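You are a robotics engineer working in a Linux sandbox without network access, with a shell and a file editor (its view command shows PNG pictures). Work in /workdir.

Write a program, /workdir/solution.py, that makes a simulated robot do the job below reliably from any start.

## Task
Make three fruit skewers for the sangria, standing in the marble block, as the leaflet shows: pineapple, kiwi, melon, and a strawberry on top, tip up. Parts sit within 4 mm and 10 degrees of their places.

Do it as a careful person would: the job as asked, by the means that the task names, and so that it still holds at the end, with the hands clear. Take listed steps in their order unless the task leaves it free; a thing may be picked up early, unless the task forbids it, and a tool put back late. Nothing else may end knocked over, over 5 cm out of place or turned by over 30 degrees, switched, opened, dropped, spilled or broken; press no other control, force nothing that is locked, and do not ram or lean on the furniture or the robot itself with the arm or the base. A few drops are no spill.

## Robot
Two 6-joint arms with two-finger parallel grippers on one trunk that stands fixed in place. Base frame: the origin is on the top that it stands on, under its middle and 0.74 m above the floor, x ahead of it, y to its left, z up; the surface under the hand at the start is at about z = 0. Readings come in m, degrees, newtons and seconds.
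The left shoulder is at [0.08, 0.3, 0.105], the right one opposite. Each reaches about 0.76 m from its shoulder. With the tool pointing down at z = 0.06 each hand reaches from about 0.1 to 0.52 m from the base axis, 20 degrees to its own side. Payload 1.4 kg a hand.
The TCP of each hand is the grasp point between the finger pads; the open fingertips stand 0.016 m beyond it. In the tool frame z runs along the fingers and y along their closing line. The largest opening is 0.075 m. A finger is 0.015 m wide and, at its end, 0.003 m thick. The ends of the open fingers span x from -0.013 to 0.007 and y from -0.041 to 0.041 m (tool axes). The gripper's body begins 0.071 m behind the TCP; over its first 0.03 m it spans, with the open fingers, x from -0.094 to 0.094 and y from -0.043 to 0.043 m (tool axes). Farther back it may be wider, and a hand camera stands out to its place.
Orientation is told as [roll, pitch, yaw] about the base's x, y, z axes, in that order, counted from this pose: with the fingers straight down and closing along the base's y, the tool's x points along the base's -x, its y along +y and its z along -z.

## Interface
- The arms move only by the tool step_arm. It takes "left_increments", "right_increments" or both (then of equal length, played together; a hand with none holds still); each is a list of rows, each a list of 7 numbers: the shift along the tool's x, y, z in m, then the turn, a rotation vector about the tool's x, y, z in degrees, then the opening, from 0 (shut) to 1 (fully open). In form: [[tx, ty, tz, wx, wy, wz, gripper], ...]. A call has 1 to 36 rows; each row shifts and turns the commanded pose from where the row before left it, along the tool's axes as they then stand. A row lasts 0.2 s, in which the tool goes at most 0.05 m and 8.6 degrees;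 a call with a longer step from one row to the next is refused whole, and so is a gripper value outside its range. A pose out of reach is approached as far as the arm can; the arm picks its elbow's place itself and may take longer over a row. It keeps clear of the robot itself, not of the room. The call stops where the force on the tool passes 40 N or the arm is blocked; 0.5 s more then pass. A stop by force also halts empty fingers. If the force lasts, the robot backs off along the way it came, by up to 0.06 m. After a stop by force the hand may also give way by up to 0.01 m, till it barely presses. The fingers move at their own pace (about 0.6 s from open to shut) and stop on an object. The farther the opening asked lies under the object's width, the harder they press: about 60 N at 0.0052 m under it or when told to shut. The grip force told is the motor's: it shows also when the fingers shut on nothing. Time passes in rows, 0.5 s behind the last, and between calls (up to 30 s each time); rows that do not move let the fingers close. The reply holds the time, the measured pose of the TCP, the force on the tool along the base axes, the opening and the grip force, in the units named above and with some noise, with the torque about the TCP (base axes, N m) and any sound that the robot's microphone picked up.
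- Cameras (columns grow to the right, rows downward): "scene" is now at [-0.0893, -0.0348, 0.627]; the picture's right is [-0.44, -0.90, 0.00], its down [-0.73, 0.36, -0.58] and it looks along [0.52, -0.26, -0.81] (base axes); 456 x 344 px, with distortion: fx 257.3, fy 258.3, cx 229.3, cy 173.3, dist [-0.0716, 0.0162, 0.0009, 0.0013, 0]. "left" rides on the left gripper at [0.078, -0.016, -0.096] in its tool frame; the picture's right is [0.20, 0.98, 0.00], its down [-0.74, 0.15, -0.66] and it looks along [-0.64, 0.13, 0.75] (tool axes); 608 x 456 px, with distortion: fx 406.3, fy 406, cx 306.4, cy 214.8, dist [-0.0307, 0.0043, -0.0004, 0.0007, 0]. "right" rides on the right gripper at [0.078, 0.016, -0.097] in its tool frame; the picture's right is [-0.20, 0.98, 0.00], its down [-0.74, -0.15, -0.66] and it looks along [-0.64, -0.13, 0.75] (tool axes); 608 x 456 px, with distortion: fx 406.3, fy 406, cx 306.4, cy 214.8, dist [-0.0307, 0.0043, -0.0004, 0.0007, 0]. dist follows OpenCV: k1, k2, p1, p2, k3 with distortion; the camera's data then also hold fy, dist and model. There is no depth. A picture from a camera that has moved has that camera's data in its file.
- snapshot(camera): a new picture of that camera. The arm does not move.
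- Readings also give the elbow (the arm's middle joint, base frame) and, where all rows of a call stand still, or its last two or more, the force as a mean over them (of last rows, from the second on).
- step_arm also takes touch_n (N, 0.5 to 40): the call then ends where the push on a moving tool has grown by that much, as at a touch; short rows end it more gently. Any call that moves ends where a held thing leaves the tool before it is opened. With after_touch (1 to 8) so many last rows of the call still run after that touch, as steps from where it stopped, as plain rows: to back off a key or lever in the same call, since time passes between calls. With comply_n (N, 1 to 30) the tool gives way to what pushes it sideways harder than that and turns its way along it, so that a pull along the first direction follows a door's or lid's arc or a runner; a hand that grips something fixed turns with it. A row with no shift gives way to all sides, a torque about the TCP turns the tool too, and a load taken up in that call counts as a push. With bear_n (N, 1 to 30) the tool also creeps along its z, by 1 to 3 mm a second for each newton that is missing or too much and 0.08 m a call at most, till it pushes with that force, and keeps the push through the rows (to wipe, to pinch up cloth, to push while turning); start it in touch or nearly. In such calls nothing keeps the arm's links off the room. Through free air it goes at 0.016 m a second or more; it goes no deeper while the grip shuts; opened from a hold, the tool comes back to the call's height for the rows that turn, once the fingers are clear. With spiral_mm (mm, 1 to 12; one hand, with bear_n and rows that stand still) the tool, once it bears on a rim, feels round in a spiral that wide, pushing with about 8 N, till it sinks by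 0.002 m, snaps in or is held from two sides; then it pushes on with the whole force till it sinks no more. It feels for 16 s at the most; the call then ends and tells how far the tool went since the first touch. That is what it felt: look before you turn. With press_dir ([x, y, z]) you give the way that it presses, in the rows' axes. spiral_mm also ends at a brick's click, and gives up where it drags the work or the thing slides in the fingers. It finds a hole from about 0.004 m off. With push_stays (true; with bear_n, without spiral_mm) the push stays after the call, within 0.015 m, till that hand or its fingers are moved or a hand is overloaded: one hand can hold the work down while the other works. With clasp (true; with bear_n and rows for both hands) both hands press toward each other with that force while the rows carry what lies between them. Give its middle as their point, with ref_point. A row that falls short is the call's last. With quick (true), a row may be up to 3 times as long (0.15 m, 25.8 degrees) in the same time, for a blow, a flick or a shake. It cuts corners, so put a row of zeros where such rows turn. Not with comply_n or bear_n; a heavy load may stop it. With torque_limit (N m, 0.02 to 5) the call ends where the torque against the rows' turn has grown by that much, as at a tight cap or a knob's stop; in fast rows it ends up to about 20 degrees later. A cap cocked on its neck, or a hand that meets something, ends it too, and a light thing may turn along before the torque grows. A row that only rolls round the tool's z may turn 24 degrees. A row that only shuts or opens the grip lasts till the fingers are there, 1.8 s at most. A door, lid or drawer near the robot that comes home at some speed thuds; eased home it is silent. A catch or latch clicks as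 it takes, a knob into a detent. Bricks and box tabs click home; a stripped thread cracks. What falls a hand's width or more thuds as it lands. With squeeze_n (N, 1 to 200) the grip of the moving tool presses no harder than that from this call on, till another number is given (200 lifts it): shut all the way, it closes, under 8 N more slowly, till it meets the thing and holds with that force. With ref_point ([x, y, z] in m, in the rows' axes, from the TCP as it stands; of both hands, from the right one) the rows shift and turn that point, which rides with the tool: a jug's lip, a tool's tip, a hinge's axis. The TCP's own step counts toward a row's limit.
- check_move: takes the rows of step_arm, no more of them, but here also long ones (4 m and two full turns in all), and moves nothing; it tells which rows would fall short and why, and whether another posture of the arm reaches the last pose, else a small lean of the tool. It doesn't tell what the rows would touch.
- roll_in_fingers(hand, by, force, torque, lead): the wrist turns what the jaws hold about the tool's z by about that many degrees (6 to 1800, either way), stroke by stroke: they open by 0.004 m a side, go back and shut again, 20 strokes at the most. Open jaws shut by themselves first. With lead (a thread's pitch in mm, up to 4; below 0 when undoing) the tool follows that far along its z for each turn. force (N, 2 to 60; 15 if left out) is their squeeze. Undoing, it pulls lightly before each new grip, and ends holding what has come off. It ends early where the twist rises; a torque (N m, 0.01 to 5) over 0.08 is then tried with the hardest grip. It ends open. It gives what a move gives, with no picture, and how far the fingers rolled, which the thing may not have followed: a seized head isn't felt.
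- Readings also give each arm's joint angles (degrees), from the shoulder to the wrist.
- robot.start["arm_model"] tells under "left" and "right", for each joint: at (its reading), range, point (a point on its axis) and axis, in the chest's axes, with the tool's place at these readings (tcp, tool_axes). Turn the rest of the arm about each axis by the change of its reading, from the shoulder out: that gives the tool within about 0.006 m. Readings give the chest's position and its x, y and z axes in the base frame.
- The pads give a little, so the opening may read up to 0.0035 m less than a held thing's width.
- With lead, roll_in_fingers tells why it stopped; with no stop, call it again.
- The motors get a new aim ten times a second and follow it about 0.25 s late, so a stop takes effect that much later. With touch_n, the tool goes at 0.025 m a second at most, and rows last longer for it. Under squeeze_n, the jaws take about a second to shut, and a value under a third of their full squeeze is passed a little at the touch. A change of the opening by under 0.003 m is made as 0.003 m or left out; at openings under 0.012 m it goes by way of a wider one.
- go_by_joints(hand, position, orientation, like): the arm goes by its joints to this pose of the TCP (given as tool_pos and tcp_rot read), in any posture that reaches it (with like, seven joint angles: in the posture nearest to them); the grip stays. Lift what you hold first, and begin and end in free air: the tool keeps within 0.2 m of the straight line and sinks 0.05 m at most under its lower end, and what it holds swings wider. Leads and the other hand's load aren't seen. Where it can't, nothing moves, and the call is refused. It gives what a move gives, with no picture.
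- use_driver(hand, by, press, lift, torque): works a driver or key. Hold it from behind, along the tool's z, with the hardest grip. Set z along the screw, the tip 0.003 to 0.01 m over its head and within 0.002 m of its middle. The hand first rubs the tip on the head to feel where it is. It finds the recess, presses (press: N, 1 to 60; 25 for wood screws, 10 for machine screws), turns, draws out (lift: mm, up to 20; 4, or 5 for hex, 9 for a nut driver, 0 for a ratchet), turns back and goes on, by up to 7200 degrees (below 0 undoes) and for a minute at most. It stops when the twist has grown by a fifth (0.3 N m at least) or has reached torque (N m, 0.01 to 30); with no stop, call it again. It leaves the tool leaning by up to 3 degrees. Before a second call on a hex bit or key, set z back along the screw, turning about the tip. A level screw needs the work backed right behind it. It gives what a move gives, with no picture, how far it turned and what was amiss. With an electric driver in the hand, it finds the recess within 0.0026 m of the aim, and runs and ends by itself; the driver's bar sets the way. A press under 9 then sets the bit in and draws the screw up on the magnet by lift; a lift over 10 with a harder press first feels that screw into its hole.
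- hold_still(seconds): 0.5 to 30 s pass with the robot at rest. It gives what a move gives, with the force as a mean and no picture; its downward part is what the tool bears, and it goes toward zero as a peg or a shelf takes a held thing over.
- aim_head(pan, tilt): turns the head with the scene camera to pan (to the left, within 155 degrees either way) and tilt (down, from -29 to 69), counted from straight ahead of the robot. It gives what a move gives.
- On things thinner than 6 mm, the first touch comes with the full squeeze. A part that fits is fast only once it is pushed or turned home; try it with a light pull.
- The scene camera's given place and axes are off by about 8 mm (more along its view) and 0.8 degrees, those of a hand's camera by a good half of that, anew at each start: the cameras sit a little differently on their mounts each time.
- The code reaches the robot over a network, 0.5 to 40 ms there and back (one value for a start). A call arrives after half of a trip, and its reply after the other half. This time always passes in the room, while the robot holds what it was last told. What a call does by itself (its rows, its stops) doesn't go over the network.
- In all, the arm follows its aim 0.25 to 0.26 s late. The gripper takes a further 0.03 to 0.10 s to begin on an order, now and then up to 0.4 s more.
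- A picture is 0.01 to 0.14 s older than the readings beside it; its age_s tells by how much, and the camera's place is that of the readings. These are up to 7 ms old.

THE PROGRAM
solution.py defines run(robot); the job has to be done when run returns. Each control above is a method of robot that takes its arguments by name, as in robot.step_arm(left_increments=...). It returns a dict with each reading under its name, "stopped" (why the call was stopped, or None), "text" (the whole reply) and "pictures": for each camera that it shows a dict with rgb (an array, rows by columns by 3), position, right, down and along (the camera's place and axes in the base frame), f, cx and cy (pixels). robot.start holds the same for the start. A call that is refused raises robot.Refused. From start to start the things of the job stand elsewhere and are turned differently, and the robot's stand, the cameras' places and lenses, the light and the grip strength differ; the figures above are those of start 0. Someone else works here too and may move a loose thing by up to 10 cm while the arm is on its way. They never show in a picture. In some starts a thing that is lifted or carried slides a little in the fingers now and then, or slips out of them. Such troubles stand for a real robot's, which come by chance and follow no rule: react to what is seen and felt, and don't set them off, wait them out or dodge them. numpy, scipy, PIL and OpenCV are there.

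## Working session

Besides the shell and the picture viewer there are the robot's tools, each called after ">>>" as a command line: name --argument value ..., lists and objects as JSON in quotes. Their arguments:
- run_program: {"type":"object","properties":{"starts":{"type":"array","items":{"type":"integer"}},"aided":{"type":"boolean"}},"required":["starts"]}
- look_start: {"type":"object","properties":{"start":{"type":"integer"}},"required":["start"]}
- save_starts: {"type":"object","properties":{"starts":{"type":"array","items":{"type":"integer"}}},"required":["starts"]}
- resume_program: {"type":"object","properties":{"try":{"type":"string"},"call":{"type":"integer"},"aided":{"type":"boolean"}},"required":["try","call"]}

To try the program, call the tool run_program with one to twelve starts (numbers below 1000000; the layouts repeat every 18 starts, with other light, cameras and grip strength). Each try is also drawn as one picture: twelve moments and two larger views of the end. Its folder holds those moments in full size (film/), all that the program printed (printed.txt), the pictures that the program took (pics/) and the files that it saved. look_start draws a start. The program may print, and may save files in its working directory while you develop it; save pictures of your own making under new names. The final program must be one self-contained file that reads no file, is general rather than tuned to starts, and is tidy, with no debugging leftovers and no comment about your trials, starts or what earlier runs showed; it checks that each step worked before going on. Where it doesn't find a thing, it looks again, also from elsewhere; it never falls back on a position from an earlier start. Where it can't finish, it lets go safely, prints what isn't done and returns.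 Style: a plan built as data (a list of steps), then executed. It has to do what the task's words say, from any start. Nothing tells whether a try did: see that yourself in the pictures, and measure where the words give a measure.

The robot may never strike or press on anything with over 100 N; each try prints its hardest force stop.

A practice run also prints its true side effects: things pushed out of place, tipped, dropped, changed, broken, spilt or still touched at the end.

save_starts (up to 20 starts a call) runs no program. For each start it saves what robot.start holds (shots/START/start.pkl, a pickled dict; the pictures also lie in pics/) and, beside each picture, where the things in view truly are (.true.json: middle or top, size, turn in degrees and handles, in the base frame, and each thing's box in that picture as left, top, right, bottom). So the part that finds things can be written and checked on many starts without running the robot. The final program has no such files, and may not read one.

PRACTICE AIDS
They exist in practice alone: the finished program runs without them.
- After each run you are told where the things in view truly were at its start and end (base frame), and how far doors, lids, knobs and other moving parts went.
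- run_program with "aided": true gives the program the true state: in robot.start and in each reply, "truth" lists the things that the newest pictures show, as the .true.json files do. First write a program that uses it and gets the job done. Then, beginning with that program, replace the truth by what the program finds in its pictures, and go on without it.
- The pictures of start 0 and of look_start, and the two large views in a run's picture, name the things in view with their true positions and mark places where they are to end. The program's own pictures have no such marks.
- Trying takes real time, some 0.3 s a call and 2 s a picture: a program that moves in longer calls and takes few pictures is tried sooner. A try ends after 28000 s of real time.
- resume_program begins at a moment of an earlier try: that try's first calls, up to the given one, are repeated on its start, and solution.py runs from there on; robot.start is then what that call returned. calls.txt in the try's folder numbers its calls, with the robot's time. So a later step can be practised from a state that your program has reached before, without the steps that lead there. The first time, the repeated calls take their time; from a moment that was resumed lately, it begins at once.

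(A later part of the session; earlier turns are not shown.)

```bash
cd /workdir; cat dev/src/40_arm.py dev/src/50_space.py
```

```text
# ---------------------------------------------------------------- arms

JOINTS = [0, 1, 3, 4, 5, 6]
DEAD_BAND = np.array([0.27, 0.13, 0.56, 0.42, 0.48, 0.33]) * DEG
BAND_PER_TORQUE = np.array([0, 0.085, 0, 0, 0, 0]) * DEG
SLACK = 0.12 * DEG
FULL_OPENING = 75 * MM
LINK_RADIUS = 0.04
PARKED = np.radians([-128, 22, 57, 72, 90, 0])
SLID = spread(3, 0.6, 3, 4, 10, 4)

Body = namedtuple('Body', 'shape pose')


def chain(steps, angles):
    """Frames of the six links and the tool, for joint angles (..., 6)."""
    spin = np.zeros(angles.shape + (4, 4)) + np.eye(4)
    spin[..., 0, 0] = spin[..., 1, 1] = np.cos(angles)
    spin[..., 1, 0] = np.sin(angles)
    spin[..., 0, 1] = -spin[..., 1, 0]
    frames = np.zeros(angles.shape[:-1] + (7, 4, 4))
    frames[..., :6, :, :] = steps[:6] @ spin
    frames[..., 6, :, :] = steps[6]
    for i in range(1, 7):
        frames[..., i, :, :] = frames[..., i - 1, :, :] @ frames[..., i, :, :]
    return frames


def joint_jacobian(frames, point=None):
    """Shift of a point (the TCP if none is given) and turn of the tool, per joint angle."""
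    point = frames[..., 6:, :3, 3] if point is None else point
    axes = frames[..., :6, :3, 2]
    return np.swapaxes(np.concatenate([np.cross(axes, point - frames[..., :6, :3, 3]), axes], -1), -1, -2)


def gap(T, goal):
    """Shift and turn from pose(s) T to the goal, in the room's axes."""
    turn = rotation_vector(goal[..., :3, :3] @ np.swapaxes(T[..., :3, :3], -1, -2))
    return np.concatenate([goal[..., :3, 3] - T[..., :3, 3], turn], -1)


def link_centres(frames):
    """Centres of the balls that stand for an arm's links, from the shoulder to the wrist."""
    joints, share = frames[..., :3, 3], np.linspace(0, 1, 8)[:, None]
    links = [joints[..., k:k + 1, :] * (1 - share) + joints[..., k + 1:k + 2, :] * share for k in (1, 2)]
    return np.concatenate(links + [joints[..., 4:6, :]], -2)


class Kinematics:
    """One arm as its readings describe it (nominal), and as the belief corrects it."""

    def __init__(self, belief, start, side):
        self.belief, self.side = belief, side
        model = start['arm_model'][side]
        chest = rigid(square_up(start['chest axes']), start['chest position'])
        self.zero = np.radians(model['at'])[JOINTS]
        self.low, self.high = np.radians(model['range'])[JOINTS].T
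        homes = [rigid(Rotation.align_vectors([model['axis'][j]], [UP])[0].as_matrix(), model['point'][j])
                 for j in JOINTS]
        homes = chest @ np.array(homes + [rigid(square_up(model['tool_axes']), model['tcp'])])
        self.steps = inverse(np.vstack([[np.eye(4)], homes[:-1]])) @ homes
        self.shoulder, self.sense = homes[0, :3, 3], np.sign(homes[0, 2, 2])
        column = [(0, 0, z, 0.05) for z in (0.02, 0.06)] + [(0, y, -0.04, 0.06) for y in (-0.08, -0.045, 0.045, 0.08)]
        self.base = np.array(column) + (*self.shoulder[:2], 0, 0)
        self.links = [Frame(belief, self.steps[0], spread(3, 3, 2.2, 0.7, 0.7, 1.5))]
        self.links += [Frame(belief, step, spread(0, 0, 0, 0.15, 0.15, offset))
                       for step, offset in zip(self.steps[1:], (1.2, 1.2, 2.5, 1.5, 2.8))]
        errors = [((0, 0, 0, 0.5, 0.3, 0), (0, 0.05, 0.05, 0.2, 0.3, 0.3)),
                  ((-0.12, -0.02, -0.01, -0.02, -0.05, -0.03), (0.06, 0.04, 0.04, 0.04, 0.05, 0.05)),
                  ((0,) * 6, (0, 0.02, 0.02, 0.06, 0.1, 0.05)), ((0,) * 6, (0.04,) * 6)]
        self.errors = [Unknown(belief, np.radians(mean), np.diag(np.radians(sigma) ** 2)) for mean, sigma in errors]
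        self.flex, self.play, self.droop, self.jitter = self.errors
        corners = lathe([(-33, 33), (33, 33)], sides=12)
        self.upper_arm = Shape('arm', [Solid(np.vstack([corners, corners + self.steps[2, :3, 3]]))], *[None] * 5)
        self.slack, self.q = np.zeros(6), self.angles(start)
        mount = inverse(self.nominal(self.q)) @ camera_pose(start['pictures'][side])
        self.eye = Frame(belief, mount, spread(3, 3, 4, 0.4, 0.4, 0.4), self)

    def nominal(self, q):
        return chain(self.steps, q - self.zero)[..., 6, :, :]

    def angles(self, reply):
        """Joint angles, made finer with the tool's read pose."""
        q = np.radians(reply[self.side + '_joint angles'])[JOINTS]
        turned = Rotation.from_euler('xyz', reply[self.side + '_tcp_rot'], degrees=True).as_matrix()
        read = rigid(turned @ pointing(0, 0), reply[self.side + '_tool_pos'])
        frames, weight = chain(self.steps, q - self.zero), 1 / np.repeat([0.1 * MM, 0.04 * DEG], 3)
        rows = np.vstack([joint_jacobian(frames) * weight[:, None], np.eye(6) / (0.035 * DEG)])
        return q + np.linalg.lstsq(rows, np.r_[gap(frames[6], read) * weight, np.zeros(6)], rcond=None)[0]

    def causes(self, q):
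        """What each joint's error grows with: gravity's torque, the last motion, the side it hangs on."""
        frames = chain(self.steps, q - self.zero)
        axes, points = frames[..., :6, :2, 2], frames[..., :6, :2, 3]
        hand = (frames[..., 6, :2, :] @ (-0.04, 0, -0.09, 1))[..., None, :]
        centres = np.concatenate([points[..., :1, :], (points[..., 1:3, :] + points[..., 2:4, :]) / 2,
                                  points[..., 4:, :], hand], -2)
        weights = np.triu(np.tile([0, 1.3, 1.0, 0.45, 0.35, 0.6], (6, 1))) * 9.81
        lever = weights @ centres - weights.sum(1)[:, None] * points
        torque = lever[..., 0] * axes[..., 1] - lever[..., 1] * axes[..., 0]
        return torque, self.slack, np.tanh(torque / 0.05), 1.0

    def frames(self, q):
        """True frames of the links and the tool at the readings q."""
        slip = sum(error.value * cause for error, cause in zip(self.errors, self.causes(q)))
        return chain(np.array([link.value for link in self.links] + [self.steps[6]]), q + slip - self.zero)

    def tool(self, q):
        return self.frames(q)[..., 6, :, :]

    @property
    def pose(self):
        return self.tool(self.q)

    @property
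    def balls(self):
        return np.vstack([self.base, np.pad(link_centres(self.frames(self.q)), ((0, 0), (0, 1)), constant_values=LINK_RADIUS)])

    @property
    def limb(self):
        """The upper arm, which may stand in the way of the hand's camera."""
        return Body(self.upper_arm, self.frames(self.q)[1])

    def twists(self):
        frames, out = self.frames(self.q), np.zeros((6, len(self.belief.cov)))
        for link, before in zip(self.links, [np.eye(4), *frames]):
            out[:, link.slot] = adjoint(before @ link.value)
        turning = joint_jacobian(frames, np.zeros(3))
        for error, cause in zip(self.errors, self.causes(self.q)):
            out[:, error.slot] = turning * cause
        return out

    def solve(self, goals, seed=None):
        """Readings that put the tool at the goals, and how far (rad) they stay inside the joints' ranges."""
        if seed is None:
            seed = np.zeros(goals.shape[:-2] + (6,)) + np.radians([0, 20, 85, 50, 90, 0])
            seed[..., 0] = self.sense * heading(goals[..., :3, 3] - 0.06 * goals[..., :3, 2] - self.shoulder)
        shape, weight = goals.shape[:-2], np.array([1, 1, 1, 0.2, 0.2, 0.2])
        q, goals = (seed + np.zeros(shape + (6,))).reshape(-1, 6), goals.reshape(-1, 4, 4)
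        missed, busy = np.ones(len(q)), np.ones(len(q), bool)
        for count in range(24):
            frames = self.frames(q[busy])
            error = gap(frames[:, 6], goals[busy]) * weight
            rows = np.swapaxes(joint_jacobian(frames), 1, 2) * weight
            step = np.linalg.solve(rows @ np.swapaxes(rows, 1, 2) + 1e-5 * np.eye(6), rows @ error[..., None])[..., 0]
            q[busy] = np.clip(q[busy] + step / (abs(step).max(1, keepdims=True) / 0.5).clip(1), self.low, self.high)
            before, missed[busy] = missed.copy(), norm(error, axis=1)
            busy &= (missed > 2e-5) & ((count < 7) | (missed < 0.95 * before))
            if not busy.any():
                break
        room = np.where(missed < 2e-4, np.minimum(q - self.low, self.high - q).min(1), -1)
        return q.reshape(shape + (6,)), room.reshape(shape)

    def bearing(self, tool, point):
        """Yaw of a tool pose, counted from the way from the shoulder to a point, and its tilt."""
        return wrap(heading(tool[:3, 1]) - np.pi / 2 - heading(point - self.shoulder)), np.arcsin(-tool[2, 0])

    def passed(self, q):
        """Note that the joints went to q; their slack follows."""
        self.slack, self.q = np.clip(self.slack + (q - self.q) / SLACK, -1, 1), q
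        self.jitter.value = np.zeros(6)
        self.jitter.forget(self.jitter.doubt)


class Arm(Kinematics):
    """Moves one arm. A joint stops a dead band short of its command, so commands lead by that much."""

    def __init__(self, robot, belief, side):
        super().__init__(belief, robot.start, side)
        self.robot, self.command, self.grip = robot, self.q, 1.0
        self.hand = Thing(belief, None, np.eye(4), np.zeros((6, 6)), self)
        self.lens = Lens(robot.start['pictures'][side], self.eye)
        self.load, self.calibrated, self.anchored, self.berth = None, False, False, 0.0
        self.note(robot.start)

    def note(self, reply):
        self.passed(self.angles(reply))
        self.opening, self.squeeze = reply[self.side + '_opening'], reply[self.side + '_grasp_force']
        self.hand.shape = hand_shape(round(self.opening / MM, 1))

    def anchor(self):
        """Rows count from the commanded pose; make that known by sending the arm to where it is."""
        if self.anchored:
            return
        here, self.command = self.nominal(self.q), self.q
        angles = Rotation.from_matrix(here[:3, :3] @ pointing(0, 0)).as_euler('xyz', degrees=True)
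        try:
            self.note(self.robot.go_by_joints(hand=self.side, position=here[:3, 3].tolist(), orientation=angles.tolist(),
                                              like=np.degrees(np.insert(self.q, 2, 0)).tolist()))
        except self.robot.Refused:
            pass
        self.anchored = True

    def step(self, rows, **options):
        rows = np.c_[rows[:, :3], rows[:, 3:] / DEG, np.full(len(rows), self.grip)]
        reply = self.robot.step_arm(**{self.side + '_increments': rows.tolist()}, **options)
        self.note(reply)
        halted = reply['stopped'] or 'out of reach' in reply['text']
        if "robot's body" in reply['text']:
            self.berth = min(self.berth + 4 * MM, 12 * MM)
        self.anchored &= not halted
        if self.load and not self.grips(self.load.shape):
            raise Trouble(f'the {self.load.shape.name} slipped out of the fingers')
        if halted:
            raise Trouble(f'the {self.side} arm was stopped: {reply["stopped"] or "out of reach"}')

    def send(self, commands):
        for first in range(0, len(commands), 36):
            part = commands[first:first + 36]
            poses = self.nominal(np.vstack([self.command, part]))
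            self.command = part[-1]
            self.step(change(poses[:-1], poses[1:]))

    def sample(self, path, spacing, eased=False):
        """Points along straight joint-space legs, so spaced that no part of the hand moves farther between two."""
        fine = np.vstack([np.linspace(a, b, 2 + int(abs(b - a).max() / 0.1))[1:] for a, b in zip(path, path[1:])])
        fine = np.vstack([path[0], fine])
        poses = self.nominal(fine)
        steps = change(poses[:-1], poses[1:])
        sizes = np.max([norm(steps[:, :3], axis=1), 0.3 * norm(steps[:, 3:], axis=1),
                        0.2 * abs(np.diff(fine, axis=0)).max(1)], 0)
        ends = np.r_[0, np.cumsum(sizes + 1e-9)]
        share = np.linspace(0, 1, 2 + int(ends[-1] / spacing * (1.35 if eased else 1)))
        along = ends[-1] * (0.3 * share + 0.7 * share ** 2 * (3 - 2 * share) if eased else share)
        return np.stack([np.interp(along, ends, joint) for joint in fine.T], 1), along

    def band(self, q):
        return DEAD_BAND + BAND_PER_TORQUE * abs(self.causes(q)[0])

    def catch_up(self, ways):
        """Joints that were just moving (the given ways) trail by their dead band; that shows where the command lies."""
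        drift = self.q + ways * self.band(self.q) - self.command
        self.command = self.command + 0.7 * abs(ways) * drift.clip(-0.5 * DEG, 0.5 * DEG)

    def follow(self, legs, stride=0.033):
        """Move through legs (lists of readings), and all but rest at the end of each."""
        self.anchor()
        commands, command, last, travel = [], self.command, self.q, np.zeros(6)
        for leg in legs:
            path = self.sample([self.q, *leg], stride, eased=True)[0][1:]
            for q, band in zip(path, self.band(path)):
                step = (q - last) * (abs(q - last) > 0.08 * DEG)
                command = np.where(step, q + band * np.sign(step), command)
                last, travel = last + step, travel * (travel * step >= 0) + step
                commands.append(command)
                self.passed(q)
            commands.append(command)
        slack = self.slack
        self.send(np.array(commands))
        self.slack = slack
        self.catch_up(np.sign(travel) * (abs(travel) > DEG))

    def straight(self, goal):
        """Readings along the straight line of the tool to the goal."""
        start = self.pose
        step = change(start, goal)
        count = 2 + int(max(norm(step[:3]) / 0.006, norm(step[3:]) / 0.03))
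        share = np.linspace(0, 1, count)[1:, None]
        path, room = self.solve(start @ pose(share * step[:3], share * step[3:]), self.q)
        if room.min() < 0.2 * DEG:
            raise NoWay(f'the {self.side} arm cannot follow a straight line there')
        return path

    def nudge(self, turns):
        """Turn a little the joints that have non-zero entries."""
        self.anchor()
        ways, before = np.sign(turns), self.q
        lacking = (self.band(self.q) - (self.command - self.q) * ways).clip(0)
        backlash = self.play.value * (ways - self.slack) * abs(ways)
        self.send((self.command + turns - backlash + ways * lacking)[None])
        self.catch_up(ways * ((self.q - before) * ways > 0.1 * DEG))

    def settle(self, goal, point, tolerance, free=UP):
        """Bring a point of the tool to where it is at the goal, with few joints; errors along free count less."""
        weight = np.diag([1, 1, 1, 0.012, 0.012, 0.012])
        weight[:3, :3] -= 0.7 * np.outer(free, free)
        for _ in range(8):
            frames = self.frames(self.q)
            error = weight @ gap(frames[6] @ pose(point), goal @ pose(point))
            if norm(error[:3]) < tolerance:
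                break
            rows = weight @ joint_jacobian(frames, carry(frames[6], point))
            used = np.array(list(product((0, 1), repeat=6))[1:])
            parts = rows.T * used[..., None]
            turns = np.linalg.solve(parts @ np.swapaxes(parts, 1, 2) + 2e-5 * np.eye(6), parts @ error[:, None])[..., 0]
            taut = (self.command - self.q) * np.sign(turns) > 0.7 * self.band(self.q)
            scatter = used * np.where(taut, 0.08, 0.16) * DEG * norm(rows, axis=0)
            best = turns[norm(np.c_[turns @ rows.T - error, scatter, 0.0045 * turns], axis=1).argmin()]
            self.nudge(best / max(1, abs(best).max() / (2 * DEG)))

    def open(self, width):
        """Set the fingers to a width; as long as they press on something, their squeeze stays limited."""
        options = {'squeeze_n': 200} if self.grip else {}
        self.grip = min(width / FULL_OPENING, 1.0)
        self.step(np.zeros((1, 6)), **options)

    def shut(self, force):
        self.grip = 0.0
        self.step(np.zeros((1, 6)), squeeze_n=force)
        self.step(np.zeros((2, 6)))

    def grips(self, shape):
        """Whether the fingers press on something as wide as the shape."""
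        return self.squeeze > 0.5 and max(0.8 * shape.width - 2 * MM, 1.5 * MM) < self.opening < shape.width + 3 * MM

    def hold(self, thing, grasp):
        """Note that the fingers have shut on a thing and centred it."""
        place = inverse(self.pose) @ thing.pose
        place[1, 3] -= carry(place, grasp.height * UP)[1]
        about = adjoint(inverse(place) @ pose(grasp.pad, (0, np.arctan2(place[0, 2], place[2, 2]), 0)))
        thing.put(place, about @ SLID @ about.T, self)
        thing.forget(about @ grasp.doubt @ about.T)
        self.load = thing


# ---------------------------------------------------------------- clearances and routes

HAND_BACK = [Solid(box((-80, 35), (-36, 36), (-101, -150))), Solid(box((-115, 35), (-36, 36), (-135, -200))),
             Solid(box((-10, 80), (-16, 16), (-104, -122)))]
CAMERA = box((-19, 19), (-17, 17), (-30, 3))
POLE = np.array([(-0.25 * z, 0, z, 0.045) for z in np.arange(0, 0.5, 0.035)])
LEAFLET_LEAN = 28 * DEG


class Space:
    """The room for one arm, with its fingers at an opening and the balls of a load (tool axes) between them.

    Clearances have three columns: from things, from the table, and of the hand from its own arm.
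    """

    def __init__(self, arm, obstacles, wall, opening, load=np.zeros((0, 4))):
        self.arm, self.obstacles, self.wall, self.load = arm, obstacles, wall, load
        self.solids = hand_shape(round(opening / MM)).solids + HAND_BACK + [Solid(carry(arm.eye.value, CAMERA))]
        self.corners = np.vstack([solid.points for solid in self.solids])
        self.margin = np.array([0.018, 0.04, 0.004] if arm.calibrated else [0.035, 0.06, 0.004])

    def clearance(self, q):
        frames, balls = self.arm.frames(q), np.vstack([self.obstacles, self.arm.base])
        tool, links = frames[:, 6], link_centres(frames)
        local = carry(inverse(tool), balls[:, :3])
        close = norm(local - (-0.02, 0, -0.08), axis=2) < 0.22
        points, gaps = local[close], np.full(close.shape, 0.2)
        gaps[close] = np.min([solid.distance(points) for solid in self.solids]
                             + [(cdist(points, self.load[:, :3]) - self.load[:, 3]).min(1, initial=0.2)], 0)
        link_gaps = cdist(links.reshape(-1, 3), self.obstacles[:, :3]) - self.obstacles[:, 3] - LINK_RADIUS
        hand = carry(tool, self.corners)
        outer = np.concatenate([hand, carry(tool, self.load[:, :3]) - self.load[:, 3:] * UP], 1)
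        wall_gaps = (self.wall - outer[..., 0]) * np.cos(LEAFLET_LEAN) + outer[..., 2] * np.sin(LEAFLET_LEAN)
        things = np.min([(gaps - balls[:, 3]).min(1), link_gaps.reshape(len(q), -1).min(1), wall_gaps.min(1)], 0)
        camera, outward = carry(tool, carry(self.arm.eye.value, [(0, 0, -0.013)])), self.arm.sense * q[:, 0]
        wrist = carry(frames[:, 5], [-0.035 * UP])[:, 0] - self.arm.shoulder
        own = np.min([norm(links[:, :8] - camera, axis=2).min(1) - 0.068, norm(links[:, :1] - hand, axis=2).min(1) - 0.06,
                      wrist[:, 0] * np.cos(outward) + wrist[:, 1] * np.sin(outward) - 0.02], 0)
        return np.c_[things, outer[..., 2].min(1) - PLATE_FLOOR, own - self.arm.berth]

    def rate(self, poses, least):
        """Readings for each row of tool poses and its cost: infinite if it is out of reach or less clear than least."""
        q, room = self.arm.solve(poses)
        room, clear = room.min(1), np.full((len(q), 3), -1.0)
        reached = room > 1.2 * DEG
        if reached.any():
            clear[reached] = self.clearance(q[reached].reshape(-1, 6)).reshape(reached.sum(), -1, 3).min(1)
        cost = (1 - np.c_[room, clear[:, ::2]] / (12 * DEG, 0.03, 0.02)).clip(0) ** 2 @ (2, 3, 2)
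        cost += 0.5 * (q[:, -1, 4] - np.pi / 2) ** 2 + 0.3 * q[:, -1, 5] ** 2
        return q, np.where((clear > (least, MM, 0)).all(1), cost, np.inf)

    def route(self, goal, random):
        """Corners of a short path to the goal that keeps the margin, or near its ends as much as they allow."""
        arm, ends = self.arm, np.array([self.arm.q, goal])
        end_poses, end_gaps = arm.tool(ends), self.clearance(ends) - 1.5 * MM

        def free_part(a, b):
            """How far the straight way from a to b is free, and whether that is all of it."""
            q = arm.sample([a, b], 0.008)[0]
            tools = arm.tool(q)
            apart = np.stack([norm(change(end, tools) * (1, 1, 1, 0.1, 0.1, 0.1), axis=1) for end in end_poses], 1)
            needed = np.minimum((end_gaps + (apart[..., None] - (0.025, 0, 0.025)).clip(0) * (0.2, 0.4, 0.2)).min(1), margin)
            count = (self.clearance(q) >= needed).all(1).cumprod().sum()
            return q[:count], count == len(q)

        def shortened(path):
            if len(path) == 1:
                return []
            skip = next(k for k in range(len(path) - 1, 0, -1) if k == 1 or free_part(path[0], path[k])[1])
            return [path[skip]] + shortened(path[skip:])

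        trees = [[[end]] for end in ends]
        for attempt in range(300):
            side, margin = attempt % 2, self.margin * (np.interp(attempt, (30, 130), (1, 0.45)), 1, 1)
            branch = trees[side][random.integers(len(trees[side]))]
            if attempt:
                shift = random.normal((0, 0, 1, 0, 0, 0), (0.5, 0.5, 0.4, 1.5, 1.5, 3)) * random.uniform(0.03, 0.1)
                rows = joint_jacobian(arm.frames(branch[-1]))
                target = branch[-1] + np.linalg.solve(rows.T @ rows + 1e-3 * np.eye(6), rows.T @ shift)
                steps = free_part(branch[-1], target.clip(arm.low + DEG, arm.high - DEG))[0]
                if len(steps) < 3:
                    continue
                branch = branch + [steps[-1]]
                trees[side].append(branch)
            others = trees[1 - side]
            for other in [others[-1], min(others, key=lambda other: norm(other[-1] - branch[-1]))][:len(others)]:
                if free_part(branch[-1], other[-1])[1]:
                    return shortened((branch + other[::-1])[::1 - 2 * side])
        raise NoWay(f'no free way for the {arm.side} arm')
```

```bash
cd /workdir; cat dev/src/60_scene.py
```

```text
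# ---------------------------------------------------------------- the scene

ON_TABLE, IN_SLOT = spread(12, 12, 0.2, 0.05, 0.05, 4), spread(1.5, 1.5, 0.7, 5, 5, 0)
ON_PLATE = spread(8, 8, 0.8, 0.7, 0.7, 15)
IN_HOLE, ON_SKEWER = spread(0.5, 0.5, 0.7, 1.5, 1.5, 0), spread(1.2, 1.2, 1.5, 3, 3, 12)
LEAST_SHARE = {'hand': 0.6, 'block': 0.7, 'holder': 0.5, 'skewer': 0.55}
OUTLOOKS = [(0, 0), (30, 0), (-30, 0), (0, 12), (60, 0), (-55, 8)]
CALIBRATION_VIEWS = [(0, 10, 0.32), (45, 20, 0.3), (80, 0, 0.28), (0, 35, 0.27), (-45, 25, 0.3), (-80, 5, 0.28)]


class Scene:
    """What is known of the things on the table, and the moves that serve to look at them."""

    def __init__(self, robot):
        self.robot, self.belief, self.random = robot, Belief(), np.random.default_rng(1)
        self.arms = [Arm(robot, self.belief, side) for side in ('right', 'left')]
        self.head = Frame(self.belief, np.eye(4), spread(7, 7, 10, 0.8, 0.8, 0.8))
        self.outlook, self.outlooks = robot.start['head pan, tilt'], cycle(OUTLOOKS)
        self.block = self.holder = None
        self.loose, self.stacks, self.hints, self.wall = [], [[] for _ in HOLES], [], 1.0
        self.order, self.vacated, self.failures = [], [], 0

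    def things(self):
        return [thing for thing in [self.block, self.holder, *self.loose, *sum(self.stacks, [])] if thing]

    def spare(self, shape):
        return [thing for thing in self.loose if thing.shape is shape]

    # ---- moving

    def space(self, arm, opening=None, load=None, without=()):
        """The room for an arm as it is, or as it would be with another opening or load (shape, place in the tool)."""
        other = self.arms[arm is self.arms[0]]
        obstacles = np.vstack([POLE, other.base] + [thing.balls for thing in self.things() if thing not in without])
        if not load and arm.load and arm.load not in without:
            load = arm.load.shape, arm.load.value
        balls = np.c_[carry(load[1], load[0].balls[:, :3]), load[0].balls[:, 3]] if load else np.zeros((0, 4))
        return Space(arm, obstacles, self.wall, opening or arm.opening, balls)

    def go(self, arm, q):
        """Take a free way to the readings q; the other arm gets out of the way first."""
        if q is not PARKED:
            self.park(self.arms[arm is self.arms[0]])
        arm.follow([[corner] for corner in self.space(arm).route(q, self.random)])

    def park(self, arm):
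        if abs(arm.q - PARKED).max() > 5 * DEG:
            self.go(arm, PARKED)

    def varied(self, costs):
        """Costs that scatter the more the oftener the step has failed, so that it is tried in other ways."""
        return costs + 1.5 * self.failures * self.random.random(costs.shape)

    def go_best(self, arm, goals, costs):
        """Go to the cheapest of the goals to which there is a way, and tell which that was."""
        for index in np.argsort(self.varied(costs))[:4]:
            if np.isfinite(costs[index]):
                try:
                    self.go(arm, goals[index])
                    return index
                except NoWay:
                    continue
        raise NoWay(f'the {arm.side} arm cannot get there')

    def draw_back(self, arm):
        """Lift the hand a little and pull it toward its shoulder, away from whatever it may be near."""
        goal = arm.pose
        outward = (goal[:3, 3] - arm.shoulder) * (1, 1, 0)
        goal[:3, 3] -= outward * max(0, 1 - 0.25 / norm(outward))
        goal[2, 3] = 0.15
        arm.follow([arm.straight(goal)])

    def withdraw(self, arm):
        """Take the open fingers straight off what stands between them, by the way that has the most room."""
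        tool = arm.pose
        ways = [tool[:3, :3] @ (np.sin(angle), 0, -np.cos(angle)) for angle in np.arange(-45, 91, 15) * DEG]
        poses = np.array([pose(np.outer((0.015, 0.03, 0.045), way)) @ tool for way in ways])
        space = self.space(arm)
        q, costs = space.rate(poses, min(3 * MM, space.clearance(arm.q[None])[0, 0] - MM))
        if np.isfinite(costs).any():
            arm.follow([q[(costs - 100 * space.clearance(q[:, 2])[:, 0]).argmin()]], 0.015)

    def view(self, arm, wanted, point, yaw=0.0, tilt=20 * DEG, distance=0.28):
        """Point the hand's camera at a point, as nearly from the wished side as there is room for."""
        wish, latitude = np.array([yaw, tilt, distance, 0, 0]), np.array([0.5, 0.3, 0.06, 0.025, 0.03])
        strays = self.random.normal(size=(700, 5)) * np.linspace(0.1, 2.5, 700)[:, None]
        views = (wish + strays * latitude).clip((-2, -0.4, 0.17, -0.06, -0.015), (2, 1.0, 0.42, 0.06, 0.1))
        turns, lens = pointing(heading(point - arm.shoulder) + views[:, 0], views[:, 1]), arm.eye.value[:3, 3]
        rays = np.c_[np.zeros(len(views)), views[:, 3:]] + (0.06 if arm.load else 0.035) * UP - lens
        aims = lens + views[:, 2:3] * rays / norm(rays, axis=1, keepdims=True)
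        space = self.space(arm)
        q, costs = space.rate(rigid(turns, point - np.einsum('nij,nj->ni', turns, aims))[:, None], space.margin[0])
        costs = 0.5 * costs + (((views - wish) / latitude) ** 2).sum(1)
        best = np.argsort(costs)[:np.isfinite(costs).sum()]
        best = best[::1 + len(best) // 80][:24]
        hidden = [sum((1 - self.in_sight(arm, q[index, 0], thing)) ** 2 for thing in wanted) for index in best]
        self.go_best(arm, q[best, 0], costs[best] + 10 * np.array(hidden))

    # ---- looking

    def besides(self, thing):
        everything = [other for arm in self.arms for other in (arm.hand, arm.load, arm.limb) if other] + self.things()
        return [other for other in everything if other is not thing]

    def in_sight(self, arm, q, thing):
        """The share of a thing's outline that the hand's camera would see at the readings q."""
        here, arm.q = arm.q, q
        outline = arm.lens.outline(thing.shape, thing.pose, arm.lens.blockers(thing.shape, thing.pose, self.besides(thing)), 9)
        arm.q = here
        return len(outline.pixels) / max(outline.whole, 1)

    @staticmethod
    def blind_spot(picture, thing):
        """What one picture cannot tell of a thing's pose; fruit gives in a grip, so its size says little there."""
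        shape = thing.shape
        ray = carry(inverse(thing.pose), picture.eye.pose[:3, 3]) - min(shape.height / 2, COLLAR) * UP
        cov = np.diag(np.repeat([0.2 * MM, 0.2 * MM / max(shape.height, shape.width)], 3) ** 2)
        squeezed = isinstance(thing.parent, Arm) and shape.name in PAINTS
        cov[:3, :3] += np.outer(ray, ray) * (0.06 if squeezed else 0.002) ** 2
        if shape is SKEWER:
            across = np.cross(ray, UP) / norm(ray[:2])
            cov[3:, 3:] += np.outer(across, across) * DEG ** 2
        return cov

    def measure(self, picture, thing, doubting=True):
        """Find a thing in a picture and learn from it; doubting allows that it has shifted. None if it is out of sight."""
        others, jacobian, floor = self.besides(thing), thing.seen_from(picture.eye), self.blind_spot(picture, thing)
        for doubt in [share * thing.doubt for share in (0, 0.1, 1)][:3 if doubting else 1]:
            cov = jacobian @ self.belief.cov @ jacobian.T + doubt
            fit = picture.fit(thing.shape, thing.pose, 2 * (cov + floor), others, self.random)
            if fit is None:
                return None
            information, error = fit.information
            information = np.linalg.solve(np.eye(6) + information @ floor, information)
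            surprise = error @ np.linalg.solve(np.eye(6) + information @ cov, information @ error)
            self.trace(thing, fit, surprise, doubt)
            if fit.share > LEAST_SHARE.get(thing.shape.name, 0.74 - 0.25 * fit.paint) and fit.paint > 0.03 and surprise < 22:
                thing.loosen(doubt)
                self.belief.update(jacobian, information, error)
                return True
        return False

    def trace(self, *_):
        pass

    def look(self, arm, *wanted):
        """Take a picture with a hand's camera and measure what it shows; tells which wanted things it does not."""
        picture = self.picture = Picture(self.robot.snapshot(camera=arm.side)['pictures'][arm.side], arm.eye)
        if not arm.calibrated:
            self.measure(picture, arm.hand, False)
        order = sorted({arm.load or self.block, self.block, *wanted},
                       key=lambda thing: (thing is not arm.load, (BLOCK, HOLDER, *PARTS).index(thing.shape), thing.slot.start))
        found = {thing: self.measure(picture, thing, thing in wanted) for thing in order}
        back = inverse(arm.eye.pose)
        middles = {thing: carry(back, thing.point(thing.shape.height / 2)) for thing in self.things()}
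        shown = [thing for thing, at in middles.items() if thing not in found and picture.inside(picture.project(at))]
        for thing in sorted(shown, key=lambda thing: norm(middles[thing]))[:4]:
            self.measure(picture, thing, False)
        return [thing for thing in wanted if found[thing] is False or thing is wanted[0] and not found[thing]]

    def see(self, arm, *wanted):
        missing = self.look(arm, *wanted)
        if missing:
            raise Unseen(missing[0])

    def inspect(self, arm, wanted, point, yaw=0.0, tilt=20 * DEG, distance=0.28):
        """See things round a point; if need be, from other sides too."""
        for aside in (0, 35, -35):
            self.view(arm, wanted, point, yaw + aside * DEG, tilt, distance)
            missing = self.look(arm, *wanted)
            if not missing:
                return
        raise Unseen(missing[0])

    def unsure(self, arm, thing):
        jacobian = thing.seen_from(arm.eye)[:3]
        return np.trace(jacobian @ self.belief.cov @ jacobian.T) > (6 * MM) ** 2

    def calibrate(self, arm):
        """Learn an arm's errors from views of the block."""
        for yaw, tilt, distance in [] if arm.calibrated else CALIBRATION_VIEWS:
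            self.inspect(arm, [self.block], self.block.point(BLOCK.height), yaw * DEG, tilt * DEG, distance)
        arm.calibrated = True

    def nearest_arm(self, point):
        return min(self.arms, key=lambda arm: max(norm((point - arm.shoulder)[:2]), 0.45) - 0.08 * arm.calibrated
                   + 0.01 * norm(point - arm.shoulder))

    # ---- finding

    def glance(self, pan, tilt):
        """A picture from the head, turned so far from the middle of the work; what looks like fruit is noted."""
        for arm in self.arms:
            self.park(arm)
        self.robot.aim_head(pan=float(self.outlook[0] + pan), tilt=float(min(self.outlook[1] + tilt, 68)))
        data = self.robot.snapshot(camera='scene')['pictures']['scene']
        self.head.put(camera_pose(data), self.head.doubt)
        picture = Picture(data, self.head)
        top = TopView(picture, 0.02)
        self.hints += [(score, shape, point) for shape in FRUITS for score, point in top.fruit(shape)]
        return picture

    def locate(self, picture, shape, known):
        """The block or the holder as a picture shows it, or None; one that is known cannot have gone far."""
        if known and self.measure(picture, known, False):
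            return known
        guesses = TopView(picture, 0.7 * shape.height, np.vstack([POLE] + [arm.balls for arm in self.arms])).stands(shape)
        before, riders, best, found = np.eye(4), [], 1.35, None
        if known:
            before, best = known.pose, 1.15
            riders = [Body(thing.shape, inverse(before) @ thing.pose) for thing in self.things() if thing.rides_on(known)]
            guesses = [(0.6, before)] + [guess for guess in guesses if norm(change(before, guess[1])[:3]) < 0.15]
        for score, guess in guesses[:8]:
            guess = guess @ pose(turn=np.pi * UP * (guess[:3, 0] @ before[:3, 0] < 0))
            others = [Body(rider.shape, guess @ rider.pose) for rider in riders] + [self.block] * (shape is HOLDER)
            fit = picture.fit(shape, guess, spread(10, 10, 3, 1, 1, 5), others, self.random)
            apart = norm(guess[:2, 3] - self.block.pose[:2, 3]) if shape is HOLDER else 0
            worth = score + fit.share - 1.5 * max(0, apart - 0.3) if fit else 0
            if worth > best:
                best, found = worth, pose(fit.pose[:3, 3] * (1, 1, 0), heading(fit.pose[:3, 0]) * UP)
        if found is None:
            return None
        if not known:
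            return Thing(self.belief, shape, found, ON_TABLE)
        known.put(found, ON_TABLE)
        return known

    def survey(self):
        """Find the block, and the holder as long as it is needed, with the head's camera."""
        block, holder = None, self.holder if self.holder and not self.spare(SKEWER) else None
        for outlook in OUTLOOKS:
            picture = self.glance(*outlook)
            block = block or self.locate(picture, BLOCK, self.block)
            self.block = block or self.block
            holder = holder or block and self.locate(picture, HOLDER, self.holder)
            self.holder = holder or self.holder
            if block and holder:
                self.wall = max(thing.pose[0, 3] for thing in self.things()) + 0.03
                way = block.point(0) - self.head.pose[:3, 3]
                self.outlook = np.degrees([heading(way), np.arcsin(-way[2] / norm(way))])
                return
        raise Trouble(f'the {"holder" if block else "block"} is nowhere to be seen')

    def sight_skewers(self, arm):
        """See from two sides how the skewers stand in the holder; they may lean any way in their slots."""
        skewers = self.spare(SKEWER)
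        for skewer in skewers:
            slot = min(SLOTS, key=lambda x: abs(x * MM - skewer.value[0, 3]))
            skewer.put(pose((slot * MM, 0, SLOT_FLOOR)), IN_SLOT, self.holder)
        for yaw in (35, -35) if skewers else ():
            self.inspect(arm, [self.holder, *skewers], self.holder.point(0.06), yaw * DEG, distance=0.32)

    def discover(self, picture):
        """Take up the fruit that a picture shows and that is not known yet."""
        top = TopView(picture, 0.018)
        for shape in FRUITS:
            for _, point in top.fruit(shape):
                known = [thing.pose[:3, 3] for thing in self.loose]
                if norm(point - picture.eye.pose[:3, 3]) > 0.45 or known and cdist([point], known).min() < 0.03:
                    continue
                guesses = [pose((*point[:2], PLATE_FLOOR), yaw * DEG * UP) for yaw in ([0] if shape.round else [0, 30, 60])]
                fits = [picture.fit(shape, guess, ON_PLATE, self.things(), self.random) for guess in guesses]
                fit = max(filter(None, fits), key=lambda fit: fit.share, default=None)
                if fit and fit.share > 0.75 and fit.paint > 0.25 and fit.edges > 25:
                    place = pose((*fit.pose[:2, 3], PLATE_FLOOR), heading(fit.pose[:3, 0]) * UP)
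                    self.loose.append(Thing(self.belief, shape, place, ON_PLATE))
                    if not self.measure(picture, self.loose[-1]):
                        self.loose.pop()
        self.wall = max(thing.pose[0, 3] for thing in self.things()) + 0.03

    def gather(self, shape, count):
        """Look wherever a fruit of this kind may be, until so many loose ones are known."""
        for _ in range(10):
            known = [thing.pose[:3, 3] for thing in self.things()]
            self.hints = [(score, kind, point) for score, kind, point in self.hints if cdist([point], known).min() > 0.04
                          and point[0] < self.wall + 0.12 and norm(point - self.block.point(0)) < 0.55]
            if len(self.spare(shape)) >= count:
                return
            hints = [(score + 0.5 * (kind is shape), *point) for score, kind, point in self.hints if kind is shape or score > 0.6]
            if not hints:
                self.glance(*next(self.outlooks))
                continue
            point = np.array(max(hints)[1:])
            self.hints = [hint for hint in self.hints if norm(hint[2] - point) > 0.04]
            arm = self.nearest_arm(point)
            self.calibrate(arm)
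            try:
                self.view(arm, [Body(shape, pose(point * (1, 1, 0)))], point, distance=0.3)
            except NoWay:
                continue
            self.look(arm)
            self.discover(self.picture)
```

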